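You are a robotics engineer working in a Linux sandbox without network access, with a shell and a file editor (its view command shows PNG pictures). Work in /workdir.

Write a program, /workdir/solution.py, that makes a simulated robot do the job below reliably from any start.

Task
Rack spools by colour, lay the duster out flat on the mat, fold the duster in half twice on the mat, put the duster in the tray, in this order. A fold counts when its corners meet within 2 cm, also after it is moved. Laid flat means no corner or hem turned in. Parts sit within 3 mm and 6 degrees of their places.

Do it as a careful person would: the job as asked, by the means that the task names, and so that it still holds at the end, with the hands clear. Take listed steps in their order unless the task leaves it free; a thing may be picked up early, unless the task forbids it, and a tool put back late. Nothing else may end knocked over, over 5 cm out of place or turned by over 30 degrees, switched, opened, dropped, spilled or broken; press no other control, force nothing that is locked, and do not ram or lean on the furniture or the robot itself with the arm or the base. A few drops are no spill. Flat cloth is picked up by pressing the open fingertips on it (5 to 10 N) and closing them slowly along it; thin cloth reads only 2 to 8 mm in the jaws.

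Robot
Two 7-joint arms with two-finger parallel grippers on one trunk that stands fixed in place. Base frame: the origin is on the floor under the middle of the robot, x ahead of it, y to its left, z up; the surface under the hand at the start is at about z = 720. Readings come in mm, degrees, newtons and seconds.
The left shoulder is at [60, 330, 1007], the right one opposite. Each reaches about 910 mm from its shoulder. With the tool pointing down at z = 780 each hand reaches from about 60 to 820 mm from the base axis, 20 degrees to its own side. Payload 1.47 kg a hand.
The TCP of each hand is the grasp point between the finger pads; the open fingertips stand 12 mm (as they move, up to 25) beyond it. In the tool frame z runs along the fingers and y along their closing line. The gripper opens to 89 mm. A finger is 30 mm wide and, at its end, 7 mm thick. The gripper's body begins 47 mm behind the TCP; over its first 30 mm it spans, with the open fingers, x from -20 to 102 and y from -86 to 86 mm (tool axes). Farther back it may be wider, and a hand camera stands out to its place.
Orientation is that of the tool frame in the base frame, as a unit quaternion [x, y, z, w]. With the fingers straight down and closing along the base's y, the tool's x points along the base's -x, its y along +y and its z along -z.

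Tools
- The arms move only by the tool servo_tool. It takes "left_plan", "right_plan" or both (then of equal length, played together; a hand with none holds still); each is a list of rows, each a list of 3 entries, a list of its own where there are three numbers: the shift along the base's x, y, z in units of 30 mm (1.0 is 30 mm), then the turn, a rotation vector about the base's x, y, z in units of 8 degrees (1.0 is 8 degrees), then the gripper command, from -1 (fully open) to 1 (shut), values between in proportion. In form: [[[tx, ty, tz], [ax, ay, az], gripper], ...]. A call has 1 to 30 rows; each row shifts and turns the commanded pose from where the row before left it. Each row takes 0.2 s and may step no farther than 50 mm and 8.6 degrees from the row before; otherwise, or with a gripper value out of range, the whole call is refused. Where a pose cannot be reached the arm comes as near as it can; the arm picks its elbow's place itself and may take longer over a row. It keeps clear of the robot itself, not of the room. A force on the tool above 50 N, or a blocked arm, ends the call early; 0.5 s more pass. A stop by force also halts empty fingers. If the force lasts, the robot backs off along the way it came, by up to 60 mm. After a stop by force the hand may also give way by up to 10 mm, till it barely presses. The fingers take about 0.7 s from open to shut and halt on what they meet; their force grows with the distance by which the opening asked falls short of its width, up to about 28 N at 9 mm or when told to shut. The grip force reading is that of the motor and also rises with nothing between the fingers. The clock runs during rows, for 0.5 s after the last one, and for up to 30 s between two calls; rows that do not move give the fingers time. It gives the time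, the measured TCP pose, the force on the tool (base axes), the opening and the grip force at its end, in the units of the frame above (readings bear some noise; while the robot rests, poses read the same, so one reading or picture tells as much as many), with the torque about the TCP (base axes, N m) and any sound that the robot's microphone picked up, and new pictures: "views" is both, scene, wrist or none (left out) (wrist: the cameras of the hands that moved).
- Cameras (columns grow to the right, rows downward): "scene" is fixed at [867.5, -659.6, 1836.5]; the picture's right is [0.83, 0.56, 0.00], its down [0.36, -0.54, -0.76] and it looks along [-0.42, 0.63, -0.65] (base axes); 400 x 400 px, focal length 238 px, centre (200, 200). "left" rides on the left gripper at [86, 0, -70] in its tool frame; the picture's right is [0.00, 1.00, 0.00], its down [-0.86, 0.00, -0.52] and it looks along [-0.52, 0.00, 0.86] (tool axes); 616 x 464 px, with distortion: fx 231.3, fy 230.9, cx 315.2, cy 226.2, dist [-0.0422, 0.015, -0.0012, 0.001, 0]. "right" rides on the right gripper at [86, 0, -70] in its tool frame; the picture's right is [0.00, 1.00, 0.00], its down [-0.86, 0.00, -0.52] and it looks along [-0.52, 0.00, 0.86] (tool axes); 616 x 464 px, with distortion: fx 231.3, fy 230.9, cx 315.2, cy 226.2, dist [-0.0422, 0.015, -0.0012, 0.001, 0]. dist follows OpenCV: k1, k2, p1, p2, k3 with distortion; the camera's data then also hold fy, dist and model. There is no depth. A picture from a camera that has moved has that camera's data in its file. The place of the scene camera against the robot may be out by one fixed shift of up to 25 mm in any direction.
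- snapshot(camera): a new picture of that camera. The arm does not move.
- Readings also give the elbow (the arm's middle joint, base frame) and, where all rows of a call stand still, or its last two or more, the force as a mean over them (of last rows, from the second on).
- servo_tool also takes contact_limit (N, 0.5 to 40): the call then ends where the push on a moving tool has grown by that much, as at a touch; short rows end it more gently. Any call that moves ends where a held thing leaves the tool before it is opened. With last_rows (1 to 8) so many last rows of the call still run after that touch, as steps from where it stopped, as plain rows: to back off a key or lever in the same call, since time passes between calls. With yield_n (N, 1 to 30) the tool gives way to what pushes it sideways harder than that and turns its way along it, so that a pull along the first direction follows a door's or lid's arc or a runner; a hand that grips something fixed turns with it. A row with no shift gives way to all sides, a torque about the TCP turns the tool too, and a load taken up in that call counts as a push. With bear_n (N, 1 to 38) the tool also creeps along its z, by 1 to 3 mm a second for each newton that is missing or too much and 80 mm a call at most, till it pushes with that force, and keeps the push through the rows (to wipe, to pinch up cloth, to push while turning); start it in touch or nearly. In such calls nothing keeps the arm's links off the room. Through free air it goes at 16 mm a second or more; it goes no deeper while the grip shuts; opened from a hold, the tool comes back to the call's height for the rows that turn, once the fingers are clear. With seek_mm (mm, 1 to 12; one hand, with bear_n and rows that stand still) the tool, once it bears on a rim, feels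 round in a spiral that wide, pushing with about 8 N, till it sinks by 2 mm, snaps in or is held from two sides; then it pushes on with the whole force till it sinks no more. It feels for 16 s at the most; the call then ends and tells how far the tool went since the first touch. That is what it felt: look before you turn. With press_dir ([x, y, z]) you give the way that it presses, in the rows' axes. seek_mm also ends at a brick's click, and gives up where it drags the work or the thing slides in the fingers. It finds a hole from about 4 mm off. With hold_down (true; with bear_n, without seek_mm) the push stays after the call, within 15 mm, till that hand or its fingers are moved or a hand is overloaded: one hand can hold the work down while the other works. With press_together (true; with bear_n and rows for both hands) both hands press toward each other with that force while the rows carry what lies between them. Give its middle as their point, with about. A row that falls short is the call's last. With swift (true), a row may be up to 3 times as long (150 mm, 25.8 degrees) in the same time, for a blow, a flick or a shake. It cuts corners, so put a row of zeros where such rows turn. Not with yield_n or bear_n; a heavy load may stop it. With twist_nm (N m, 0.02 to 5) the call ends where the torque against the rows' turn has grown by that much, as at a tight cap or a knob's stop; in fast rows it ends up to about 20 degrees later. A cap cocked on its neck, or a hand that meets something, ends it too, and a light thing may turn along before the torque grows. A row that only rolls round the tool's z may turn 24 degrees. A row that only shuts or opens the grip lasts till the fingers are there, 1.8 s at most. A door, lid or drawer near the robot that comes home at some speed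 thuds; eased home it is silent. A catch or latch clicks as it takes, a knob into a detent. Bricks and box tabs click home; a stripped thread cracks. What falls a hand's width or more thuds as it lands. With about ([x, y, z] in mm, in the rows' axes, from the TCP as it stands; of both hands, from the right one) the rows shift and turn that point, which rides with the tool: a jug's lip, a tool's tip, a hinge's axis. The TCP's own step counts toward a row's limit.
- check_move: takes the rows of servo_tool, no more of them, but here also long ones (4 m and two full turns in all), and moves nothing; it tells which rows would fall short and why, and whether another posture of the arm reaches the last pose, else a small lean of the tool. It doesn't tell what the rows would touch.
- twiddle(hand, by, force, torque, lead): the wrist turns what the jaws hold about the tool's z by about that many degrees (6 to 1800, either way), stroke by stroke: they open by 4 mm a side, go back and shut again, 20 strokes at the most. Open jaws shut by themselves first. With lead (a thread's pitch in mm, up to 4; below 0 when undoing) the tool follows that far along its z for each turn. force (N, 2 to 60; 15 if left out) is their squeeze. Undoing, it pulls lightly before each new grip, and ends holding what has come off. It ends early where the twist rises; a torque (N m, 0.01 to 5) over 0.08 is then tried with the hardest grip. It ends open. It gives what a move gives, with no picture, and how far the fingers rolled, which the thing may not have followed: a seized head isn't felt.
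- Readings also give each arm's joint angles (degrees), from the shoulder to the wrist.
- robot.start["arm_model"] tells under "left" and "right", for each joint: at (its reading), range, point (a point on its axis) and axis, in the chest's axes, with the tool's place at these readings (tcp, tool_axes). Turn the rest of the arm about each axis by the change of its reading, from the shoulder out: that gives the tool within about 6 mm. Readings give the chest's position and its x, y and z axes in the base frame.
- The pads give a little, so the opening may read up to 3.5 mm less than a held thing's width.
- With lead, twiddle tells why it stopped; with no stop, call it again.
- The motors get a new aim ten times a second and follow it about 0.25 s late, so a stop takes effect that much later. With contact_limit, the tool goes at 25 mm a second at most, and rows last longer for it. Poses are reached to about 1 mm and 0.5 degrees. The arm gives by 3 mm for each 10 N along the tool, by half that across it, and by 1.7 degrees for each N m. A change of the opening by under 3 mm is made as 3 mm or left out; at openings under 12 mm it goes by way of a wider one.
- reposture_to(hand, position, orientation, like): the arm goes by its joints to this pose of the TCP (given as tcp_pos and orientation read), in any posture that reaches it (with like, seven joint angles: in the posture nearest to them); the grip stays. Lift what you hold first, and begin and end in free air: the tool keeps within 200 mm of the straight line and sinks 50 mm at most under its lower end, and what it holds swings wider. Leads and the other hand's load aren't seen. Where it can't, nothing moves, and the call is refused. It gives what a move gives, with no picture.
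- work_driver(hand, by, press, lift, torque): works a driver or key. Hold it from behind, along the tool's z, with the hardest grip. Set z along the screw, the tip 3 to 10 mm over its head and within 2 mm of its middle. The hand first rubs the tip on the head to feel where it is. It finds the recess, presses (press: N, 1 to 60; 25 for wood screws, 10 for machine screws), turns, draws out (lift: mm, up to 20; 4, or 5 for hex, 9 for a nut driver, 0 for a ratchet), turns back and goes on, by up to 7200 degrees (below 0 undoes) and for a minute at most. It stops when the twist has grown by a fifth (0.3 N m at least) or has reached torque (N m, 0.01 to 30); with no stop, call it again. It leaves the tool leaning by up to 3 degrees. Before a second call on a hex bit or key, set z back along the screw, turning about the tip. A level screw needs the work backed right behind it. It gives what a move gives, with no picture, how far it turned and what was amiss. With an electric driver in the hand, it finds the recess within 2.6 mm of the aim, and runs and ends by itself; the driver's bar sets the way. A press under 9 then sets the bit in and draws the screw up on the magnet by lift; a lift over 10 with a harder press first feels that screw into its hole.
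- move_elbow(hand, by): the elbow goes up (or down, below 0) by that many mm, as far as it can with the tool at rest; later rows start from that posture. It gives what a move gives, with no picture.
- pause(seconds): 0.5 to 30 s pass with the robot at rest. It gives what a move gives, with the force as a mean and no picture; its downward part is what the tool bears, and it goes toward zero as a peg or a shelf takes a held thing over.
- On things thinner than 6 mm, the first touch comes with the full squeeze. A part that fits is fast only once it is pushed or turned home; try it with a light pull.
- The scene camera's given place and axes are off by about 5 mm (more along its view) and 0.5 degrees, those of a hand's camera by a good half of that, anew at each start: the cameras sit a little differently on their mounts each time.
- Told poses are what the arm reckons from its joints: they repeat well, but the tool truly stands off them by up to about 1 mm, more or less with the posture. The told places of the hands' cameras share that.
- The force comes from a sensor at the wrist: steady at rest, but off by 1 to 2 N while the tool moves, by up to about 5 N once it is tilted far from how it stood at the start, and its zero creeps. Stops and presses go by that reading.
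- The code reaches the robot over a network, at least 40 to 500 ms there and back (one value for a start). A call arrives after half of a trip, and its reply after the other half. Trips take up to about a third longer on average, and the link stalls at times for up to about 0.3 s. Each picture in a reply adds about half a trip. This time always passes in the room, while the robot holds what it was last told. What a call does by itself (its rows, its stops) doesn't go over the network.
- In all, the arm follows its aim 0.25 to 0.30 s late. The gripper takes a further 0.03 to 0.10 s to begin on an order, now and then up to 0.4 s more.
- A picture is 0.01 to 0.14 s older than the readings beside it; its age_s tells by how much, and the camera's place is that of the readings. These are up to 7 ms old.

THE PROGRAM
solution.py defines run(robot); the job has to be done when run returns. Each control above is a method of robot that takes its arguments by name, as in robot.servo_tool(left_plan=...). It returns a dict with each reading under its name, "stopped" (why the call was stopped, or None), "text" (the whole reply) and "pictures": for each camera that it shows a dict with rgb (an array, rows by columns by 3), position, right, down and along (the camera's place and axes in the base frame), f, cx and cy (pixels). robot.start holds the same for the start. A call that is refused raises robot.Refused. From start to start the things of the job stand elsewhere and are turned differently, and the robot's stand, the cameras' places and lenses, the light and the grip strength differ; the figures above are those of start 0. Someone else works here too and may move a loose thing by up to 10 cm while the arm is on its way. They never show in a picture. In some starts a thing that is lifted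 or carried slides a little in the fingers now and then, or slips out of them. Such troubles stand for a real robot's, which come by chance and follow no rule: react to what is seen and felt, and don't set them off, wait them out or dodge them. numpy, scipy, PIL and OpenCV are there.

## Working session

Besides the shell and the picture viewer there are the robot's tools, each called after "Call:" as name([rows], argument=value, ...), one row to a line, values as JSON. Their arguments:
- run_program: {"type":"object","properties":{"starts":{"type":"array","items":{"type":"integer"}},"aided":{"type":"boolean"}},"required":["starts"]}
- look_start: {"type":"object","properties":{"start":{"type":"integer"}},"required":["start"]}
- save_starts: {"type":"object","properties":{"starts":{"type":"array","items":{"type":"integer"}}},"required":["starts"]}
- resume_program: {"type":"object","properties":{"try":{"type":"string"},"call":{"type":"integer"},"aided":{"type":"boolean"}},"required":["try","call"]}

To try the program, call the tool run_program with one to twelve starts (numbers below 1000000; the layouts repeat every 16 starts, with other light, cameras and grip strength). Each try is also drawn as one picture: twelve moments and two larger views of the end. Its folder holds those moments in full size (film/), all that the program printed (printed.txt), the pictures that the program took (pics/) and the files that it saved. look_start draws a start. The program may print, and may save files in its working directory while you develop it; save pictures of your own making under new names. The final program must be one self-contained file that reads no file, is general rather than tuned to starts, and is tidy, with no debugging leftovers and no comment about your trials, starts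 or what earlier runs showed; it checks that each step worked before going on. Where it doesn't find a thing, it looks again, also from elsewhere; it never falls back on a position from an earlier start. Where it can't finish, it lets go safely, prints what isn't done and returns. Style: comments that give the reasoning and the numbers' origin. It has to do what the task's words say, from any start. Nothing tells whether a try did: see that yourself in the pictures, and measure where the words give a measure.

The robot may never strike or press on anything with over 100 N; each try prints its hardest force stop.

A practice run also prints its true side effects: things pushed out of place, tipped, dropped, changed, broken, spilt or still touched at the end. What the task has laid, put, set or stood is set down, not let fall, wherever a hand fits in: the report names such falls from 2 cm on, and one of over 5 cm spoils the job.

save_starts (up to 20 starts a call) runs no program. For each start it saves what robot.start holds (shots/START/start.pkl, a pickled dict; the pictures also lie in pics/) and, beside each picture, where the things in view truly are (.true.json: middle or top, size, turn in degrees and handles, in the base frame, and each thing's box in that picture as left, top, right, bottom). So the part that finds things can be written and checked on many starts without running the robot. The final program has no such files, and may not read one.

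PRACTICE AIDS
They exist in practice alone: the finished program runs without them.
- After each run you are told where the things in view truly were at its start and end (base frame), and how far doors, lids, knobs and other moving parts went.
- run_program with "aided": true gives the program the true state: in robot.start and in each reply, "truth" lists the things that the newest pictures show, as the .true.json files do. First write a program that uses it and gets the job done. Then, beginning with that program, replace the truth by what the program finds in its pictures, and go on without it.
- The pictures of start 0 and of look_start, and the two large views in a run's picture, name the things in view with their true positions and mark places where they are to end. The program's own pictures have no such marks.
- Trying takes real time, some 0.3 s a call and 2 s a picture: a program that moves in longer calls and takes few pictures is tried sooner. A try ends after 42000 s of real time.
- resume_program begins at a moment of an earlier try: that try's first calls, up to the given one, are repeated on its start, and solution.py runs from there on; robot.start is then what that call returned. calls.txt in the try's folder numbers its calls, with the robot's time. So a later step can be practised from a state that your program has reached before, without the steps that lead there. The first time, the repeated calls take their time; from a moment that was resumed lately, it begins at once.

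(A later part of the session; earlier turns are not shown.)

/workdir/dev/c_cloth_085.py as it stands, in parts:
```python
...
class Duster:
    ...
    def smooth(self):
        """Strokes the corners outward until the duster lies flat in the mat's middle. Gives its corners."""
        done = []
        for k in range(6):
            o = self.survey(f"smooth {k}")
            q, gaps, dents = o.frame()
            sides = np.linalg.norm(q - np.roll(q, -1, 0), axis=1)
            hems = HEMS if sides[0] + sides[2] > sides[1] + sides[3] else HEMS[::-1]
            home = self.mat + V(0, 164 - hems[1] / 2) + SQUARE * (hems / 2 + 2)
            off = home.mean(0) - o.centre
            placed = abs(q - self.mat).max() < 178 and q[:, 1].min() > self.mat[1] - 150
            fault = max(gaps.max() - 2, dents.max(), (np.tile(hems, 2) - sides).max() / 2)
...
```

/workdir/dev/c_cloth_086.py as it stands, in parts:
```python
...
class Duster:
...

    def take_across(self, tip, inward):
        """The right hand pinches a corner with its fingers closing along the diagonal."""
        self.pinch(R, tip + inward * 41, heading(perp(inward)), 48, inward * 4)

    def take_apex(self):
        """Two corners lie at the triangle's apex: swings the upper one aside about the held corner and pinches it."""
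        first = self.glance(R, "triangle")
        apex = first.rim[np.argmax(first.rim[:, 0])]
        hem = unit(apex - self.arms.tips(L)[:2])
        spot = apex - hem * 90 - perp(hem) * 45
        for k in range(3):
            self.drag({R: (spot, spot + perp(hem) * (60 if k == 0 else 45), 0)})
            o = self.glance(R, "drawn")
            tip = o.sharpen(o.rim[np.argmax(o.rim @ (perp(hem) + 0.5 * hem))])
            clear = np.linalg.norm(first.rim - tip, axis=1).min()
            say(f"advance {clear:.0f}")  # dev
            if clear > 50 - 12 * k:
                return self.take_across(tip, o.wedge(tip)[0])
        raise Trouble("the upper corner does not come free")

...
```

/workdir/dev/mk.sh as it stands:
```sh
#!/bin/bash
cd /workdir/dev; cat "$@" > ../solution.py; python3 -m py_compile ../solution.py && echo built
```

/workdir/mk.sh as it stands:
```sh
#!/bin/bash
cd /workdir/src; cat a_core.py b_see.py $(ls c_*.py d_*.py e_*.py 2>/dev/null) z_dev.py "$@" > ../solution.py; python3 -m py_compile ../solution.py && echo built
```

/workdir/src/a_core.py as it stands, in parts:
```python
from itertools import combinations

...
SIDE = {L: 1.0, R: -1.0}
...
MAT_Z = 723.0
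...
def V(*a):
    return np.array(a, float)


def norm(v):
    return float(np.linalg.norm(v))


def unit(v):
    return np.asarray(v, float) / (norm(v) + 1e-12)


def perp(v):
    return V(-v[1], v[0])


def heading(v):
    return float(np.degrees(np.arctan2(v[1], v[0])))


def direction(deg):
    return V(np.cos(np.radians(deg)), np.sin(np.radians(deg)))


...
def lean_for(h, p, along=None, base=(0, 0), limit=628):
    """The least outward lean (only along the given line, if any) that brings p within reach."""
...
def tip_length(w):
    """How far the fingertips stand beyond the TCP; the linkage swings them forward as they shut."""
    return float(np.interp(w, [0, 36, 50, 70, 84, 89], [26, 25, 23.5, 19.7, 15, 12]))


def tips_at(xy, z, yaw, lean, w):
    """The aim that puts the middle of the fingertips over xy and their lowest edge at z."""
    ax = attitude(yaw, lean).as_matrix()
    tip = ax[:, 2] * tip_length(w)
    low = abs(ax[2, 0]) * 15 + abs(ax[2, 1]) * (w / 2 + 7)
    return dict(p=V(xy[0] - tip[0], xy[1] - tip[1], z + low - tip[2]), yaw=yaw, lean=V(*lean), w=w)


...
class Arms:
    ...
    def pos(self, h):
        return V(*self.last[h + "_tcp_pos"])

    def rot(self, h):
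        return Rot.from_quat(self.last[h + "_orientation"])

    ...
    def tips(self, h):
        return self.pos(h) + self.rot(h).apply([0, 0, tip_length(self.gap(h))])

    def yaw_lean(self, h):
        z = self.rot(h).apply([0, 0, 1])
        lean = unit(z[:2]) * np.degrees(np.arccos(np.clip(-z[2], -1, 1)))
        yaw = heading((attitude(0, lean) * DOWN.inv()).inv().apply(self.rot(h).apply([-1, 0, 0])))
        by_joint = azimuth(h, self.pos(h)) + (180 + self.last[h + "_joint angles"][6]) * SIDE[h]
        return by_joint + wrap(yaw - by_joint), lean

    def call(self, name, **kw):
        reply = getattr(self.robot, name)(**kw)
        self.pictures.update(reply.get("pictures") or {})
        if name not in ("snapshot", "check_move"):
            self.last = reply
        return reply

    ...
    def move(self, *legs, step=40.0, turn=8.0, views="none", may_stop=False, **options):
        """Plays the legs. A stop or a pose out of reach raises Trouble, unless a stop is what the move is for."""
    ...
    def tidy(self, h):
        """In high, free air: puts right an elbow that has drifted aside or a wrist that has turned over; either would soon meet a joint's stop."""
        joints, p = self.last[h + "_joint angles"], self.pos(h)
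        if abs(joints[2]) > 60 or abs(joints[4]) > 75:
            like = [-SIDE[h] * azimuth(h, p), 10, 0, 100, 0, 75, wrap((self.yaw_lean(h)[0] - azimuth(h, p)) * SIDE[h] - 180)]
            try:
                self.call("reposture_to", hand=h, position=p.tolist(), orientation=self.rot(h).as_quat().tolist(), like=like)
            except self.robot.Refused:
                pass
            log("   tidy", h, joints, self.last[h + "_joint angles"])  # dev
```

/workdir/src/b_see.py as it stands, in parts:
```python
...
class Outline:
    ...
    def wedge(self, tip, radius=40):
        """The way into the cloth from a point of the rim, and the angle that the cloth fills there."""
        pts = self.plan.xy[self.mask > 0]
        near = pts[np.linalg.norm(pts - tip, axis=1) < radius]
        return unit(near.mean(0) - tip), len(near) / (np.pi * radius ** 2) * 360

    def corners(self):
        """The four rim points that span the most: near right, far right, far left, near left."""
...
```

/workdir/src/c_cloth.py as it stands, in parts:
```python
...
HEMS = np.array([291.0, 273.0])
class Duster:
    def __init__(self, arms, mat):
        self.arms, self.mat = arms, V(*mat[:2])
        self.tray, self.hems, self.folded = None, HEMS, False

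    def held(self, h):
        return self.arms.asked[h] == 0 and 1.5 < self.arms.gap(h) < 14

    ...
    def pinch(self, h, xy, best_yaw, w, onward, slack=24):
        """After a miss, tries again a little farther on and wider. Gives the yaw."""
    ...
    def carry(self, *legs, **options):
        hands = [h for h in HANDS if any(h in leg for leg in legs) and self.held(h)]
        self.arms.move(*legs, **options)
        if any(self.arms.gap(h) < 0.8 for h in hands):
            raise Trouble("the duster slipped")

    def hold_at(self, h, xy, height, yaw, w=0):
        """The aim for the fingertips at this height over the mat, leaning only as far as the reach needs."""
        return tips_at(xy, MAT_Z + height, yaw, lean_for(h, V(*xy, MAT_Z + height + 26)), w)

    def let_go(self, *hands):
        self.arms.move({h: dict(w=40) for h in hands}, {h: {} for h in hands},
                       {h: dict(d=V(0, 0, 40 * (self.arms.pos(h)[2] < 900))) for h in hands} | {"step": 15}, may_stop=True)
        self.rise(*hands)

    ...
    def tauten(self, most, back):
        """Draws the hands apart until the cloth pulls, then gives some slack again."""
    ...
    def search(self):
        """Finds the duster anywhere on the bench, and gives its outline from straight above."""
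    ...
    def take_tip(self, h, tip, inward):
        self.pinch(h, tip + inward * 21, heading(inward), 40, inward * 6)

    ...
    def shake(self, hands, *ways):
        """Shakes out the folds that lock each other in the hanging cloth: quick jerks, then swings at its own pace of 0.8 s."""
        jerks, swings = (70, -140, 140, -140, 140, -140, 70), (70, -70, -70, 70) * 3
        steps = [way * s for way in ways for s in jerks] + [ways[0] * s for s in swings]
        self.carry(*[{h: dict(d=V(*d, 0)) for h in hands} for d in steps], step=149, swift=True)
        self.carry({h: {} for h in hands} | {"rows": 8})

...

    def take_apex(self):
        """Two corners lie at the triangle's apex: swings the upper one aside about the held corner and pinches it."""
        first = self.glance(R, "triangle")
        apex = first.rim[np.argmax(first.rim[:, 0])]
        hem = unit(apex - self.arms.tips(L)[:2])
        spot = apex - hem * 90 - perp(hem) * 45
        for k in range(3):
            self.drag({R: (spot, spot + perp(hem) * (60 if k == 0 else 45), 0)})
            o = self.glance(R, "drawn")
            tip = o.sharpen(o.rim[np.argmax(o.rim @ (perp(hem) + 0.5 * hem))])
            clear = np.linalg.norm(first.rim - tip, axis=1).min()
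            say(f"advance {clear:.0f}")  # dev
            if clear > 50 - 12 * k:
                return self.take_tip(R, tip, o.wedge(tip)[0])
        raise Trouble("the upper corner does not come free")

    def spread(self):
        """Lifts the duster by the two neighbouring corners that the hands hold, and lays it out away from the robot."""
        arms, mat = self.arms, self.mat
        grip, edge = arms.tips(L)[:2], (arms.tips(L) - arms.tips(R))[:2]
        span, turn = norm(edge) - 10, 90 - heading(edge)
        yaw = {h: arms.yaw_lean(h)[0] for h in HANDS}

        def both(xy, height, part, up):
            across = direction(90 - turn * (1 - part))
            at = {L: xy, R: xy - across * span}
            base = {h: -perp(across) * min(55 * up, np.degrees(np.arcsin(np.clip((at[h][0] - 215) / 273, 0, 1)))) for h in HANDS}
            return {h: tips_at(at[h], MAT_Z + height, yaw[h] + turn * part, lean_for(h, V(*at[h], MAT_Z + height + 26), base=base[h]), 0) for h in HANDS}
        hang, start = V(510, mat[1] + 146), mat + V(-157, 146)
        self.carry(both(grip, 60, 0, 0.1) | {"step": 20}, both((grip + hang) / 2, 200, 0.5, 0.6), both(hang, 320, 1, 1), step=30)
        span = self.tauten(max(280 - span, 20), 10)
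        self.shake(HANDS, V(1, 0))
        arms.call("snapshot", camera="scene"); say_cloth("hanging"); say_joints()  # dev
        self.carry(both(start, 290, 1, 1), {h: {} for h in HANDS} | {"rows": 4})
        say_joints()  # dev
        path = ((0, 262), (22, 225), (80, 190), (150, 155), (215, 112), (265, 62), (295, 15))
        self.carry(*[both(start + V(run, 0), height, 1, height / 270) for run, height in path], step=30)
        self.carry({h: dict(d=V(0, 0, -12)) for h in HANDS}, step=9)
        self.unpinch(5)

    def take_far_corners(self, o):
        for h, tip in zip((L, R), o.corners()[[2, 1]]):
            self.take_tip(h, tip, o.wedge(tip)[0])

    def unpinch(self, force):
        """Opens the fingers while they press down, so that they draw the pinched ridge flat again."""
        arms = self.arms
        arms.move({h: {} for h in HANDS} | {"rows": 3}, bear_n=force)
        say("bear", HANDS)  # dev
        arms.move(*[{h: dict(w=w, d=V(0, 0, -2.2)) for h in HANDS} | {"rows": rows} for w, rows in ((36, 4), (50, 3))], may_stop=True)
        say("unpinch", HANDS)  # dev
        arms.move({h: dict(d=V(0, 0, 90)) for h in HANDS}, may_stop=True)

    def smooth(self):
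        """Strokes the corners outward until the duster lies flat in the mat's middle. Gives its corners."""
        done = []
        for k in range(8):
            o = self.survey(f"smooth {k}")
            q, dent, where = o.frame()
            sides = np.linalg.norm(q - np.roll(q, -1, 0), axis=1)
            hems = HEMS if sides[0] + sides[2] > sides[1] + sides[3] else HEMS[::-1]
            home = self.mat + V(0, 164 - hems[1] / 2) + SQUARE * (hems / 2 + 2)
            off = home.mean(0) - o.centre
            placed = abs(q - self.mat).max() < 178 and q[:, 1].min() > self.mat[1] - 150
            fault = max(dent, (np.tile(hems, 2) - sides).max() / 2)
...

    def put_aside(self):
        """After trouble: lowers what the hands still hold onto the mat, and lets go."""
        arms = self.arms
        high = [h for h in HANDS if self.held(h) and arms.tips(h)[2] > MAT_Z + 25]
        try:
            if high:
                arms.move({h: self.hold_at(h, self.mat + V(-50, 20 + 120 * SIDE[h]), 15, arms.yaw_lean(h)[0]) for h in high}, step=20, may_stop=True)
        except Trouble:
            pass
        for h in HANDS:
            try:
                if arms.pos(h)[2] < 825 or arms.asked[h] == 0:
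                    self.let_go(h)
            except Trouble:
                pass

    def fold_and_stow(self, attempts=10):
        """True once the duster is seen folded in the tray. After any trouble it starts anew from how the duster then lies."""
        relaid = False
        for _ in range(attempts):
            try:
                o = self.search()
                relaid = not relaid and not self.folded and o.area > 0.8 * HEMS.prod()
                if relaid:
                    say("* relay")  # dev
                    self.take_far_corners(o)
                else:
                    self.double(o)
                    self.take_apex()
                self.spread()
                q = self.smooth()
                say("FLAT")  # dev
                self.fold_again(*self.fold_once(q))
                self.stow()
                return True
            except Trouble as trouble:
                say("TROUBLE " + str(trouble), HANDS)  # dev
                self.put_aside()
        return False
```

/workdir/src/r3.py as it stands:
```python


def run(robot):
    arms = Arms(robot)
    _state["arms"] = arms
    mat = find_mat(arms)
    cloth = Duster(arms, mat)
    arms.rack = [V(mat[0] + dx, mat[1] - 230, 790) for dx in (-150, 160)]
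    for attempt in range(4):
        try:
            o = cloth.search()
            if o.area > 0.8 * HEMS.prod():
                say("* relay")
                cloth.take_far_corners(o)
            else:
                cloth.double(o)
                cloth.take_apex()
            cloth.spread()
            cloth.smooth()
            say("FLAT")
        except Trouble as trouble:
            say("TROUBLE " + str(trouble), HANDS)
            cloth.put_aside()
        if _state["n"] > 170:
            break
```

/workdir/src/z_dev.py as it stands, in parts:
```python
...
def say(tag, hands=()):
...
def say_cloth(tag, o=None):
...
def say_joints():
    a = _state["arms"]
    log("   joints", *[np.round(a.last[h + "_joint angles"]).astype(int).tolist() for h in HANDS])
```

View /workdir/dev/v/a.png

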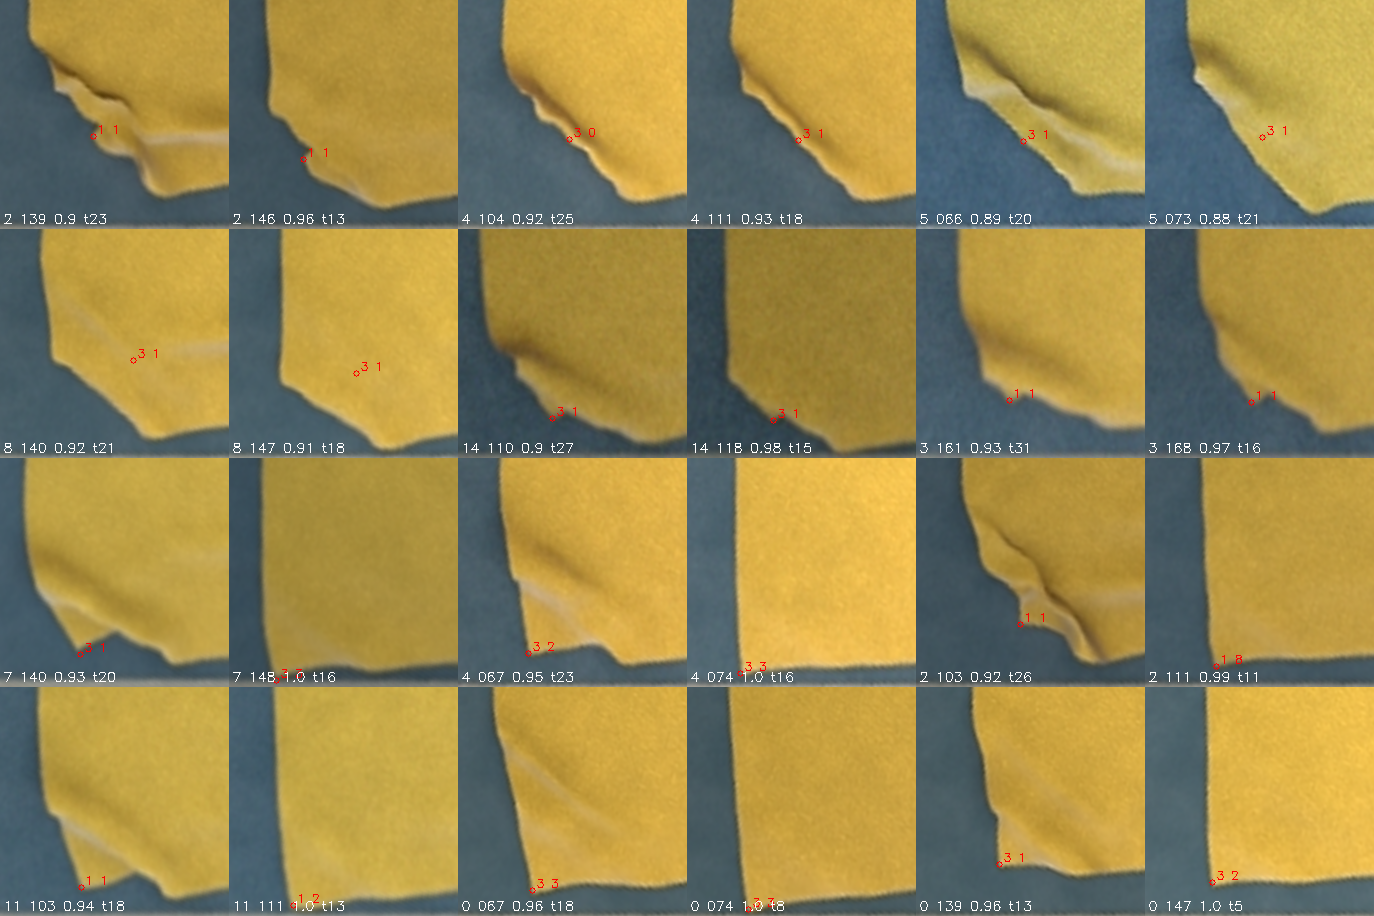

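```bash
cd /workdir && python3 - <<'P'
s=open('src/c_cloth.py').read()
s=s.replace('''    def take_apex(self):''','''    def take_across(self, tip, inward):
        """The right hand pinches a corner with its fingers closing along the diagonal."""
        self.pinch(R, tip + inward * self.deep, heading(perp(inward)), 48, inward * 4)

    def take_apex(self):''')
s=s.replace("return self.take_tip(R, tip, o.wedge(tip)[0])","return self.take_across(tip, o.wedge(tip)[0])")
s=s.replace('''        hem = unit(apex - self.arms.tips(L)[:2])
        spot = apex - hem * 90 - perp(hem) * 45
''','''        hem = apex - self.arms.tips(L)[:2]
        back, hem = np.clip(norm(hem) - 180, 55, 90), unit(hem)
        spot = apex - hem * back - perp(hem) * 45
''')
s=s.replace("self.tray, self.hems, self.folded = None, HEMS, False","self.tray, self.hems, self.folded = None, HEMS, False\n        self.deep = 41  # dev")
a=s.index("    def spread"); b=s.index("    def smooth")
s=s[:a]+'''    def spread(self):
        """Lifts the duster by the two neighbouring corners that the hands hold, and lays it out away from the robot."""
        arms, mat = self.arms, self.mat
        grip, edge = arms.tips(L)[:2], (arms.tips(L) - arms.tips(R))[:2]
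        span, turn = norm(edge) - 10, 87 - heading(edge)
        yaw = {h: arms.yaw_lean(h)[0] for h in HANDS}

        def both(xy, height, part, up):
            across = direction(87 - turn * (1 - part))
            at = {L: xy, R: xy - across * span}
            base = {L: -perp(across) * min(60 * up, np.degrees(np.arcsin(np.clip((xy[0] - 215) / 273, 0, 1)))), R: across * 45 * up}
            yaws = {L: yaw[L] + turn * part, R: yaw[R] + turn * part + 45 * up}
            z = {L: MAT_Z + height, R: MAT_Z + height - 25 * up}
            return {h: tips_at(at[h], z[h], yaws[h], lean_for(h, V(*at[h], z[h] + 26), base=base[h]), 0) for h in HANDS}
        hang, start = V(510, mat[1] + 146), mat + V(-157, 146)
        self.carry(both(grip, 60, 0, 0.1) | {"step": 20}, both((grip + hang) / 2, 200, 0.5, 0.6), both(hang, 320, 1, 1), step=30)
        span = self.tauten(max(280 - span, 20), 10)
        self.shake(HANDS, V(1, 0))
        arms.call("snapshot", camera="scene"); say_cloth("hanging"); say_joints()  # dev
        self.carry(both(start, 290, 1, 1), {h: {} for h in HANDS} | {"rows": 4})
        legs = []
        for run, height in ((0, 262), (22, 225), (80, 190), (150, 155), (215, 112), (265, 62), (295, 15)):
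            up = height / 270
            legs.append(both(start + V(run, 0), height, 1, up) | {R: both(start + V(run * 0.92, 0), max(height, 50), 1, up)[R]})
        self.carry(*legs, step=30)
        out = direction(yaw[R] + turn + 90)
        xy = arms.tips(R)[:2] - out * 31
        lean = lean_for(R, V(*(xy + out * 45), 750), along=perp(out), base=-out * 10, limit=634)
        self.carry({L: dict(z=arms.pos(L)[2] - 12), R: tips_at(xy, MAT_Z + 4, yaw[R] + turn, lean, 0), "step": 9})
        self.unpinch(out)

    def take_far_corners(self, o):
        right, left = o.corners()[1:3]
        self.take_tip(L, left, o.wedge(left)[0])
        self.take_across(right, o.wedge(right)[0])

    def unpinch(self, out):
        """Opens the fingers while they press down, so that they draw the pinched ridges flat again."""
        arms = self.arms
        arms.move({h: {} for h in HANDS} | {"rows": 4}, bear_n=4)
        say("bear", HANDS)  # dev
        widths = {L: (0, 20, 36, 50, 50), R: (0, 24, 48, 70, 70)}
        shifts = ((12, 2.1), (12, 2.1), (11, 1.9), (10, 0))
        legs = [{h: dict(w=w[k + 1], d=V(0, 0, tip_length(w[k + 1]) - tip_length(w[k])) + V(*out * aside, up) * (h == R)) for h, w in widths.items()} | {"rows": 3}
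                for k, (aside, up) in enumerate(shifts)]
        arms.move(*legs, bear_n=4, may_stop=True)
        say("unpinch", HANDS)  # dev
        arms.move({h: dict(d=V(0, 0, 90)) for h in HANDS}, may_stop=True)

'''+s[b:]
s=s.replace("for k in range(8):","for k in range(6):").replace("k == 7:","k == 5:")
a=s.index("    def put_aside"); b=s.index("    def fold_and_stow")
s=s[:a]+'''    def put_aside(self):
        """After trouble: lowers what the hands still hold onto the mat, lets go, and brings both hands up."""
        arms = self.arms
        high = [h for h in HANDS if self.held(h) and arms.tips(h)[2] > MAT_Z + 25]
        low = [h for h in HANDS if arms.pos(h)[2] < 825 or arms.asked[h] == 0]
        with suppress(Trouble):
            if high:
                arms.move({h: self.hold_at(h, self.mat + V(-50, 20 + 120 * SIDE[h]), 15, arms.yaw_lean(h)[0]) for h in high}, step=20, may_stop=True)
        with suppress(Trouble):
            if low:
                self.let_go(*low)
        for h in HANDS:
            with suppress(Trouble):
                arms.move({h: dict(z=max(arms.pos(h)[2], 930), lean=lean_for(h, V(*arms.pos(h)[:2], 930)))})
            if arms.pos(h)[2] > 880:
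                arms.tidy(h)

'''+s[b:]
open('src/c_cloth.py','w').write(s)
s=open('src/a_core.py').read()
s=s.replace("from itertools import combinations","from contextlib import suppress\nfrom itertools import combinations")
s=s.replace('''            try:
                self.call("reposture_to", hand=h, position=p.tolist(), orientation=self.rot(h).as_quat().tolist(), like=like)
            except self.robot.Refused:
                pass
''','''            with suppress(self.robot.Refused):
                self.call("reposture_to", hand=h, position=p.tolist(), orientation=self.rot(h).as_quat().tolist(), like=like)
''')
open('src/a_core.py','w').write(s)
s=open('src/r3.py').read()
s=s.replace('''        try:
            o = cloth.search()
''','''        cloth.deep = (41, 52)[(attempt + int(mat[0] + 5) // 50) % 2]
        try:
            o = cloth.search()
            say(f"* D{cloth.deep}")
''')
open('src/r3.py','w').write(s)
P
python3 - <<'P'
import numpy as np
# check 'out': R yaw = heading(perp(inward)) -> inward = direction(yaw-90), out = direction(yaw+90)
inw=np.array([-.707,.707]); y=np.degrees(np.arctan2(inw[0],-inw[1])); print(y, np.cos(np.radians(y+90)),np.sin(np.radians(y+90)))
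P
./mk.sh r3.py && cp src/c_cloth.py dev/c_cloth_088.py
```

```text
-135.0 0.7071067811865476 -0.7071067811865475
built
```

Call:
run_program(starts=[0,1,2,3,4,5,6,7,8,10,11,14], aided=true)

```text
start 0: the program ran to its end; ended at 432 s after 175 calls; force stops 0; side effects: none; picture: runs/088_start0/film.png
truly, at the start (base frame, mm): spool middle [555.0, -374.0, 746.0], turned -101.0 degrees; spool middle [434.0, -334.0, 746.0], turned -98.0 degrees; spool middle [573.0, -455.0, 746.0], turned 7.0 degrees; spool middle [548.0, -297.0, 746.0], turned 128.0 degrees; spool middle [487.0, -427.0, 746.0], turned 179.0 degrees; spool middle [679.0, -333.0, 746.0], turned 95.0 degrees; duster middle [516.0, 349.0, 737.0], its own corners [[547.0, 467.0, 721.0], [516.0, 372.0, 720.0], [438.0, 277.0, 721.0], [550.0, 338.0, 721.0]], 26% lying open; mat top [600.0, 25.0, 723.0], turned -90.0 degrees; duster tray top [730.0, 350.0, 724.0], turned -90.0 degrees; spool rack middle [605.0, -205.0, 749.0], turned -90.0 degrees
truly, at the end (base frame, mm): spool middle [555.0, -374.0, 746.0], turned -101.0 degrees; spool middle [434.0, -334.0, 746.0], turned -98.0 degrees; spool middle [573.0, -455.0, 746.0], turned 7.0 degrees; spool middle [548.0, -297.0, 746.0], turned 128.0 degrees; spool middle [487.0, -427.0, 746.0], turned 179.0 degrees; spool middle [679.0, -333.0, 746.0], turned 95.0 degrees; duster middle [615.0, 40.0, 724.0], its own corners [[755.0, 182.0, 730.0], [462.0, 174.0, 724.0], [475.0, -101.0, 728.0], [766.0, -84.0, 732.0]], 100% lying open; mat top [600.0, 25.0, 723.0], turned -90.0 degrees; duster tray top [730.0, 350.0, 724.0], turned -90.0 degrees; spool rack middle [605.0, -205.0, 749.0], turned -90.0 degrees; tray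 middle [730.0, 350.0, 731.0], turned -90.0 degrees

start 1: the program ran to its end; ended at 499 s after 214 calls; force stops 0; side effects: none; picture: runs/088_start1/film.png
truly, at the start (base frame, mm): spool middle [497.0, -447.0, 746.0], turned 165.0 degrees; spool middle [385.0, -355.0, 746.0], turned -16.0 degrees; spool middle [783.0, -370.0, 746.0], turned -13.0 degrees; spool middle [495.0, -372.0, 746.0], turned -16.0 degrees; spool middle [385.0, -494.0, 746.0], turned 31.0 degrees; spool middle [656.0, -367.0, 746.0], turned 25.0 degrees; duster middle [410.0, 348.0, 737.0], its own corners [[468.0, 441.0, 721.0], [402.0, 365.0, 721.0], [420.0, 306.0, 767.0], [471.0, 401.0, 721.0]], 31% lying open; mat top [550.0, -25.0, 723.0], turned -90.0 degrees; duster tray top [680.0, 300.0, 724.0], turned -90.0 degrees; spool rack middle [555.0, -255.0, 749.0], turned -90.0 degrees; tray middle [680.0, 300.0, 731.0], turned -90.0 degrees
truly, at the end (base frame, mm): spool middle [497.0, -447.0, 746.0], turned 165.0 degrees; spool middle [385.0, -355.0, 746.0], turned -16.0 degrees; spool middle [783.0, -370.0, 746.0], turned -13.0 degrees; spool middle [495.0, -372.0, 746.0], turned -16.0 degrees; spool middle [385.0, -494.0, 746.0], turned 31.0 degrees; spool middle [656.0, -367.0, 746.0], turned 25.0 degrees; duster middle [566.0, -5.0, 724.0], its own corners [[720.0, 128.0, 732.0], [441.0, 119.0, 724.0], [411.0, -139.0, 724.0], [709.0, -148.0, 726.0]], 100% lying open; mat top [550.0, -25.0, 723.0], turned -90.0 degrees; duster tray top [680.0, 300.0, 724.0], turned -90.0 degrees; spool rack middle [555.0, -255.0, 749.0], turned -90.0 degrees; tray middle [680.0, 300.0, 731.0], turned -90.0 degrees

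start 2: the program ran to its end; ended at 451 s after 178 calls; force stops 0; side effects: none; picture: runs/088_start2/film.png
truly, at the start (base frame, mm): spool middle [562.0, -565.0, 746.0], turned 124.0 degrees; spool middle [540.0, -404.0, 746.0], turned 77.0 degrees; spool middle [751.0, -514.0, 746.0], turned 25.0 degrees; spool middle [634.0, -402.0, 746.0], turned 117.0 degrees; spool middle [551.0, -484.0, 746.0], turned 31.0 degrees; spool middle [758.0, -404.0, 746.0], turned -158.0 degrees; duster middle [507.0, 302.0, 739.0], its own corners [[547.0, 394.0, 721.0], [494.0, 308.0, 721.0], [549.0, 285.0, 727.0], [549.0, 359.0, 721.0]], 28% lying open; mat top [650.0, -75.0, 723.0], turned -90.0 degrees; duster tray top [780.0, 250.0, 724.0], turned -90.0 degrees
truly, at the end (base frame, mm): spool middle [562.0, -565.0, 746.0], turned 124.0 degrees; spool middle [540.0, -404.0, 746.0], turned 77.0 degrees; spool middle [751.0, -514.0, 746.0], turned 25.0 degrees; spool middle [634.0, -402.0, 746.0], turned 117.0 degrees; spool middle [551.0, -484.0, 746.0], turned 31.0 degrees; spool middle [758.0, -404.0, 746.0], turned -158.0 degrees; duster middle [652.0, -45.0, 724.0], its own corners [[510.0, -187.0, 724.0], [800.0, -174.0, 732.0], [795.0, 97.0, 726.0], [500.0, 88.0, 731.0]], 100% lying open; mat top [650.0, -75.0, 723.0], turned -90.0 degrees; duster tray top [780.0, 250.0, 724.0], turned -90.0 degrees; spool rack middle [655.0, -305.0, 749.0], turned -90.0 degrees; tray middle [780.0, 250.0, 731.0], turned -90.0 degrees

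start 3: the program ran to its end; ended at 461 s after 198 calls; force stops 0; side effects: none; picture: runs/088_start3/film.png
truly, at the start (base frame, mm): spool middle [563.0, -403.0, 746.0], turned -93.0 degrees; spool middle [347.0, -368.0, 746.0], turned 15.0 degrees; spool middle [748.0, -323.0, 746.0], turned -6.0 degrees; spool middle [472.0, -347.0, 746.0], turned -165.0 degrees; spool middle [420.0, -489.0, 746.0], turned -128.0 degrees; spool middle [665.0, -339.0, 746.0], turned 116.0 degrees; duster middle [406.0, 361.0, 737.0], its own corners [[440.0, 469.0, 721.0], [406.0, 383.0, 720.0], [395.0, 326.0, 755.0], [460.0, 416.0, 721.0]], 24% lying open; mat top [500.0, -25.0, 723.0], turned -90.0 degrees; duster tray top [630.0, 300.0, 724.0], turned -90.0 degrees; tray middle [630.0, 300.0, 731.0], turned -90.0 degrees; blue shorts middle [504.0, -798.0, 740.0], its own corners (two of the hem, then the upper outer ends) [[566.0, -874.0, 751.0], [466.0, -805.0, 721.0], [569.0, -786.0, 722.0], [542.0, -893.0, 730.0]], the middle of its top edge [614.0, -854.0, 723.0], 25% lying open
truly, at the end (base frame, mm): spool middle [563.0, -403.0, 746.0], turned -93.0 degrees; spool middle [347.0, -368.0, 746.0], turned 15.0 degrees; spool middle [748.0, -323.0, 746.0], turned -6.0 degrees; spool middle [472.0, -347.0, 746.0], turned -165.0 degrees; spool middle [420.0, -489.0, 746.0], turned -128.0 degrees; spool middle [665.0, -339.0, 746.0], turned 116.0 degrees; duster middle [507.0, 2.0, 724.0], its own corners [[660.0, 135.0, 724.0], [365.0, 148.0, 724.0], [352.0, -128.0, 727.0], [648.0, -139.0, 730.0]], 100% lying open; mat top [500.0, -25.0, 723.0], turned -90.0 degrees; duster tray top [630.0, 300.0, 724.0], turned -90.0 degrees; spool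 rack middle [505.0, -255.0, 749.0], turned -90.0 degrees; tray middle [630.0, 300.0, 731.0], turned -90.0 degrees

start 4: the program ran to its end; ended at 435 s after 177 calls; force stops 0; side effects: none; picture: runs/088_start4/film.png
truly, at the start (base frame, mm): spool middle [510.0, -461.0, 746.0], turned 159.0 degrees; spool middle [386.0, -313.0, 746.0], turned -1.0 degrees; spool middle [672.0, -303.0, 746.0], turned -86.0 degrees; spool middle [484.0, -289.0, 746.0], turned 120.0 degrees; spool middle [366.0, -381.0, 746.0], turned 179.0 degrees; spool middle [589.0, -316.0, 746.0], turned 19.0 degrees; duster middle [408.0, 374.0, 735.0], its own corners [[455.0, 475.0, 721.0], [380.0, 384.0, 721.0], [398.0, 354.0, 762.0], [457.0, 437.0, 721.0]], 29% lying open; mat top [500.0, 25.0, 723.0], turned -90.0 degrees; duster tray top [630.0, 350.0, 724.0], turned -90.0 degrees; spool rack middle [505.0, -205.0, 749.0], turned -90.0 degrees; tray middle [630.0, 350.0, 731.0], turned -90.0 degrees
truly, at the end (base frame, mm): spool middle [510.0, -461.0, 746.0], turned 159.0 degrees; spool middle [386.0, -313.0, 746.0], turned -1.0 degrees; spool middle [672.0, -303.0, 746.0], turned -86.0 degrees; spool middle [484.0, -289.0, 746.0], turned 120.0 degrees; spool middle [366.0, -381.0, 746.0], turned 179.0 degrees; spool middle [589.0, -316.0, 746.0], turned 19.0 degrees; duster middle [506.0, 56.0, 724.0], its own corners [[656.0, 185.0, 733.0], [361.0, 201.0, 724.0], [356.0, -78.0, 724.0], [635.0, -68.0, 724.0]], 99% lying open; mat top [500.0, 25.0, 723.0], turned -90.0 degrees; duster tray top [630.0, 350.0, 724.0], turned -90.0 degrees; spool rack middle [505.0, -205.0, 749.0], turned -90.0 degrees; tray middle [630.0, 350.0, 731.0],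 turned -90.0 degrees

start 5: the program ran to its end; ended at 510 s after 232 calls; force stops 0; side effects: none; picture: runs/088_start5/film.png
truly, at the start (base frame, mm): spool middle [522.0, -315.0, 746.0], turned -111.0 degrees; spool middle [424.0, -279.0, 746.0], turned -122.0 degrees; spool middle [685.0, -358.0, 746.0], turned -49.0 degrees; spool middle [543.0, -240.0, 746.0], turned 153.0 degrees; spool middle [435.0, -370.0, 746.0], turned -135.0 degrees; spool middle [701.0, -268.0, 746.0], turned 61.0 degrees; duster middle [481.0, 428.0, 734.0], its own corners [[506.0, 545.0, 721.0], [475.0, 458.0, 720.0], [448.0, 404.0, 741.0], [557.0, 490.0, 721.0]], 31% lying open; mat top [600.0, 75.0, 723.0], turned -90.0 degrees; duster tray top [730.0, 400.0, 724.0], turned -90.0 degrees; spool rack middle [605.0, -155.0, 749.0], turned -90.0 degrees
truly, at the end (base frame, mm): spool middle [522.0, -315.0, 746.0], turned -111.0 degrees; spool middle [424.0, -279.0, 746.0], turned -122.0 degrees; spool middle [685.0, -358.0, 746.0], turned -49.0 degrees; spool middle [543.0, -240.0, 746.0], turned 153.0 degrees; spool middle [435.0, -370.0, 746.0], turned -135.0 degrees; spool middle [701.0, -268.0, 746.0], turned 61.0 degrees; duster middle [632.0, 74.0, 725.0], its own corners [[777.0, 201.0, 724.0], [487.0, 216.0, 724.0], [485.0, -57.0, 726.0], [739.0, -7.0, 723.0]], 93% lying open; mat top [600.0, 75.0, 723.0], turned -90.0 degrees; duster tray top [730.0, 400.0, 724.0], turned -90.0 degrees; spool rack middle [605.0, -155.0, 749.0], turned -90.0 degrees; tray middle [730.0, 400.0, 731.0], turned -90.0 degrees

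start 6: the program ran to its end; ended at 501 s after 226 calls; force stops 0; side effects: none; picture: runs/088_start6/film.png
truly, at the start (base frame, mm): spool middle [538.0, -297.0, 746.0], turned 76.0 degrees; spool middle [386.0, -131.0, 746.0], turned 117.0 degrees; spool middle [701.0, -138.0, 746.0], turned -4.0 degrees; spool middle [538.0, -93.0, 746.0], turned -4.0 degrees; spool middle [434.0, -238.0, 746.0], turned 172.0 degrees; spool middle [615.0, -104.0, 746.0], turned -5.0 degrees; duster middle [411.0, 517.0, 736.0], its own corners [[448.0, 635.0, 721.0], [405.0, 545.0, 721.0], [372.0, 500.0, 722.0], [468.0, 520.0, 721.0]], 27% lying open; mat top [550.0, 225.0, 723.0], turned -90.0 degrees; duster tray top [680.0, 550.0, 724.0], turned -90.0 degrees; spool rack middle [555.0, -5.0, 749.0], turned -90.0 degrees; tray middle [680.0, 550.0, 731.0], turned -90.0 degrees
truly, at the end (base frame, mm): spool middle [538.0, -297.0, 746.0], turned 76.0 degrees; spool middle [386.0, -131.0, 746.0], turned 117.0 degrees; spool middle [701.0, -138.0, 746.0], turned -4.0 degrees; spool middle [538.0, -93.0, 746.0], turned -4.0 degrees; spool middle [434.0, -238.0, 746.0], turned 172.0 degrees; spool middle [615.0, -104.0, 746.0], turned -5.0 degrees; duster middle [556.0, 244.0, 724.0], its own corners [[695.0, 375.0, 735.0], [402.0, 378.0, 724.0], [428.0, 104.0, 724.0], [655.0, 153.0, 724.0]], 91% lying open; mat top [550.0, 225.0, 723.0], turned -90.0 degrees; duster tray top [680.0, 550.0, 724.0], turned -90.0 degrees; spool rack middle [555.0, -5.0, 749.0], turned -90.0 degrees; tray middle [680.0, 550.0, 731.0], turned -90.0 degrees

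start 7: the program ran to its end; ended at 432 s after 199 calls; force stops 0; side effects: none; picture: runs/088_start7/film.png
truly, at the start (base frame, mm): spool middle [483.0, -452.0, 746.0], turned 108.0 degrees; spool middle [353.0, -293.0, 746.0], turned 57.0 degrees; spool middle [713.0, -294.0, 746.0], turned 6.0 degrees; spool middle [509.0, -341.0, 746.0], turned 80.0 degrees; spool middle [339.0, -384.0, 746.0], turned -34.0 degrees; spool middle [633.0, -335.0, 746.0], turned -97.0 degrees; duster middle [392.0, 336.0, 736.0], its own corners [[381.0, 451.0, 721.0], [368.0, 342.0, 721.0], [392.0, 291.0, 771.0], [406.0, 389.0, 721.0]], 31% lying open; mat top [500.0, 25.0, 723.0], turned -90.0 degrees; duster tray top [630.0, 350.0, 724.0], turned -90.0 degrees; spool rack middle [505.0, -205.0, 749.0], turned -90.0 degrees; tray middle [630.0, 350.0, 731.0], turned -90.0 degrees
truly, at the end (base frame, mm): spool middle [483.0, -452.0, 746.0], turned 108.0 degrees; spool middle [353.0, -293.0, 746.0], turned 57.0 degrees; spool middle [713.0, -294.0, 746.0], turned 6.0 degrees; spool middle [509.0, -341.0, 746.0], turned 80.0 degrees; spool middle [339.0, -384.0, 746.0], turned -34.0 degrees; spool middle [633.0, -335.0, 746.0], turned -97.0 degrees; duster middle [505.0, 54.0, 724.0], its own corners [[654.0, 194.0, 728.0], [358.0, 193.0, 724.0], [355.0, -85.0, 724.0], [653.0, -79.0, 724.0]], 100% lying open; mat top [500.0, 25.0, 723.0], turned -90.0 degrees; duster tray top [630.0, 350.0, 724.0], turned -90.0 degrees; spool rack middle [505.0, -205.0, 749.0], turned -90.0 degrees; tray middle [630.0, 350.0, 731.0], turned -90.0 degrees

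start 8: the program ran to its end; ended at 522 s after 221 calls; force stops 0; side effects: none; picture: runs/088_start8/film.png
truly, at the start (base frame, mm): spool middle [644.0, -417.0, 746.0], turned -157.0 degrees; spool middle [454.0, -283.0, 746.0], turned 86.0 degrees; spool middle [756.0, -411.0, 746.0], turned -52.0 degrees; spool middle [586.0, -322.0, 746.0], turned -12.0 degrees; spool middle [454.0, -362.0, 746.0], turned -89.0 degrees; spool middle [745.0, -305.0, 746.0], turned 12.0 degrees; duster middle [458.0, 367.0, 737.0], its own corners [[512.0, 455.0, 721.0], [474.0, 385.0, 721.0], [469.0, 346.0, 742.0], [512.0, 395.0, 721.0]], 29% lying open; mat top [600.0, 25.0, 723.0], turned -90.0 degrees; duster tray top [730.0, 350.0, 724.0], turned -90.0 degrees; spool rack middle [605.0, -205.0, 749.0], turned -90.0 degrees; tray middle [730.0, 350.0, 731.0], turned -90.0 degrees
truly, at the end (base frame, mm): spool middle [644.0, -417.0, 746.0], turned -157.0 degrees; spool middle [454.0, -283.0, 746.0], turned 86.0 degrees; spool middle [756.0, -411.0, 746.0], turned -52.0 degrees; spool middle [586.0, -322.0, 746.0], turned -12.0 degrees; spool middle [454.0, -362.0, 746.0], turned -89.0 degrees; spool middle [745.0, -305.0, 746.0], turned 12.0 degrees; duster middle [606.0, 42.0, 724.0], its own corners [[750.0, 185.0, 730.0], [452.0, 176.0, 724.0], [463.0, -103.0, 726.0], [745.0, -70.0, 724.0]], 99% lying open; mat top [600.0, 25.0, 723.0], turned -90.0 degrees; duster tray top [730.0, 350.0, 724.0], turned -90.0 degrees; spool rack middle [605.0, -205.0, 749.0], turned -90.0 degrees; tray middle [730.0, 350.0, 731.0], turned -90.0 degrees

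start 10: the program ran to its end; ended at 520 s after 221 calls; force stops 0; side effects: none; picture: runs/088_start10/film.png
truly, at the start (base frame, mm): spool middle [609.0, -655.0, 746.0], turned 136.0 degrees; spool middle [555.0, -522.0, 746.0], turned 24.0 degrees; spool middle [749.0, -522.0, 746.0], turned -54.0 degrees; spool middle [621.0, -441.0, 746.0], turned -47.0 degrees; spool middle [431.0, -492.0, 746.0], turned 68.0 degrees; spool middle [746.0, -436.0, 746.0], turned -6.0 degrees; duster middle [477.0, 170.0, 737.0], its own corners [[490.0, 282.0, 721.0], [451.0, 180.0, 721.0], [462.0, 145.0, 766.0], [538.0, 214.0, 721.0]], 27% lying open; mat top [600.0, -125.0, 723.0], turned -90.0 degrees; duster tray top [730.0, 200.0, 724.0], turned -90.0 degrees; spool rack middle [605.0, -355.0, 749.0], turned -90.0 degrees; tray middle [730.0, 200.0, 731.0], turned -90.0 degrees
truly, at the end (base frame, mm): spool middle [609.0, -655.0, 746.0], turned 136.0 degrees; spool middle [555.0, -522.0, 746.0], turned 24.0 degrees; spool middle [749.0, -522.0, 746.0], turned -54.0 degrees; spool middle [621.0, -441.0, 746.0], turned -47.0 degrees; spool middle [431.0, -492.0, 746.0], turned 68.0 degrees; spool middle [746.0, -436.0, 746.0], turned -6.0 degrees; duster middle [603.0, -97.0, 724.0], its own corners [[753.0, 31.0, 732.0], [458.0, 45.0, 724.0], [452.0, -232.0, 724.0], [743.0, -240.0, 724.0]], 100% lying open; mat top [600.0, -125.0, 723.0], turned -90.0 degrees; duster tray top [730.0, 200.0, 724.0], turned -90.0 degrees; spool rack middle [605.0, -355.0, 749.0], turned -90.0 degrees; tray middle [730.0, 200.0, 731.0], turned -90.0 degrees

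start 11: the program ran to its end; ended at 502 s after 206 calls; force stops 0; side effects: none; picture: runs/088_start11/film.png
truly, at the start (base frame, mm): spool middle [610.0, -389.0, 746.0], turned -89.0 degrees; spool middle [414.0, -291.0, 746.0], turned -18.0 degrees; spool middle [787.0, -328.0, 746.0], turned 146.0 degrees; spool middle [569.0, -296.0, 746.0], turned -144.0 degrees; spool middle [489.0, -465.0, 746.0], turned -87.0 degrees; spool middle [681.0, -312.0, 746.0], turned 56.0 degrees; duster middle [410.0, 350.0, 736.0], its own corners [[454.0, 450.0, 721.0], [416.0, 365.0, 721.0], [423.0, 323.0, 723.0], [474.0, 393.0, 722.0]], 30% lying open; mat top [550.0, 25.0, 723.0], turned -90.0 degrees; duster tray top [680.0, 350.0, 724.0], turned -90.0 degrees; blue shorts middle [554.0, -748.0, 740.0], its own corners (two of the hem, then the upper outer ends) [[616.0, -824.0, 751.0], [516.0, -755.0, 721.0], [619.0, -736.0, 722.0], [592.0, -843.0, 730.0]], the middle of its top edge [664.0, -804.0, 723.0], 25% lying open; tray middle [680.0, 350.0, 731.0], turned -90.0 degrees
truly, at the end (base frame, mm): spool middle [610.0, -389.0, 746.0], turned -89.0 degrees; spool middle [414.0, -291.0, 746.0], turned -18.0 degrees; spool middle [787.0, -328.0, 746.0], turned 146.0 degrees; spool middle [569.0, -296.0, 746.0], turned -144.0 degrees; spool middle [489.0, -465.0, 746.0], turned -87.0 degrees; spool middle [681.0, -312.0, 746.0], turned 56.0 degrees; duster middle [577.0, 36.0, 724.0], its own corners [[718.0, 171.0, 732.0], [442.0, 155.0, 724.0], [434.0, -103.0, 724.0], [693.0, -65.0, 724.0]], 98% lying open; mat top [550.0, 25.0, 723.0], turned -90.0 degrees; duster tray top [680.0, 350.0, 724.0], turned -90.0 degrees; spool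 rack middle [555.0, -205.0, 749.0], turned -90.0 degrees; tray middle [680.0, 350.0, 731.0], turned -90.0 degrees

start 14: the program ran to its end; ended at 485 s after 184 calls; force stops 0; side effects: none; picture: runs/088_start14/film.png
truly, at the start (base frame, mm): spool middle [627.0, -548.0, 746.0], turned 79.0 degrees; spool middle [446.0, -415.0, 746.0], turned 162.0 degrees; spool middle [702.0, -487.0, 746.0], turned 165.0 degrees; spool middle [541.0, -431.0, 746.0], turned -19.0 degrees; spool middle [522.0, -529.0, 746.0], turned -68.0 degrees; spool middle [669.0, -396.0, 746.0], turned 56.0 degrees; duster middle [467.0, 296.0, 738.0], its own corners [[511.0, 394.0, 721.0], [449.0, 295.0, 721.0], [495.0, 272.0, 721.0], [494.0, 350.0, 722.0]], 27% lying open; mat top [600.0, -75.0, 723.0], turned -90.0 degrees; duster tray top [730.0, 250.0, 724.0], turned -90.0 degrees; spool rack middle [605.0, -305.0, 749.0], turned -90.0 degrees
truly, at the end (base frame, mm): spool middle [627.0, -548.0, 746.0], turned 79.0 degrees; spool middle [446.0, -415.0, 746.0], turned 162.0 degrees; spool middle [702.0, -487.0, 746.0], turned 165.0 degrees; spool middle [541.0, -431.0, 746.0], turned -19.0 degrees; spool middle [522.0, -529.0, 746.0], turned -68.0 degrees; spool middle [669.0, -396.0, 746.0], turned 56.0 degrees; duster middle [637.0, -21.0, 725.0], its own corners [[481.0, -147.0, 733.0], [767.0, -162.0, 729.0], [727.0, 95.0, 724.0], [524.0, 104.0, 736.0]], 89% lying open; mat top [600.0, -75.0, 723.0], turned -90.0 degrees; duster tray top [730.0, 250.0, 724.0], turned -90.0 degrees; spool rack middle [605.0, -305.0, 749.0], turned -90.0 degrees; tray middle [730.0, 250.0, 731.0], turned -90.0 degrees
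```

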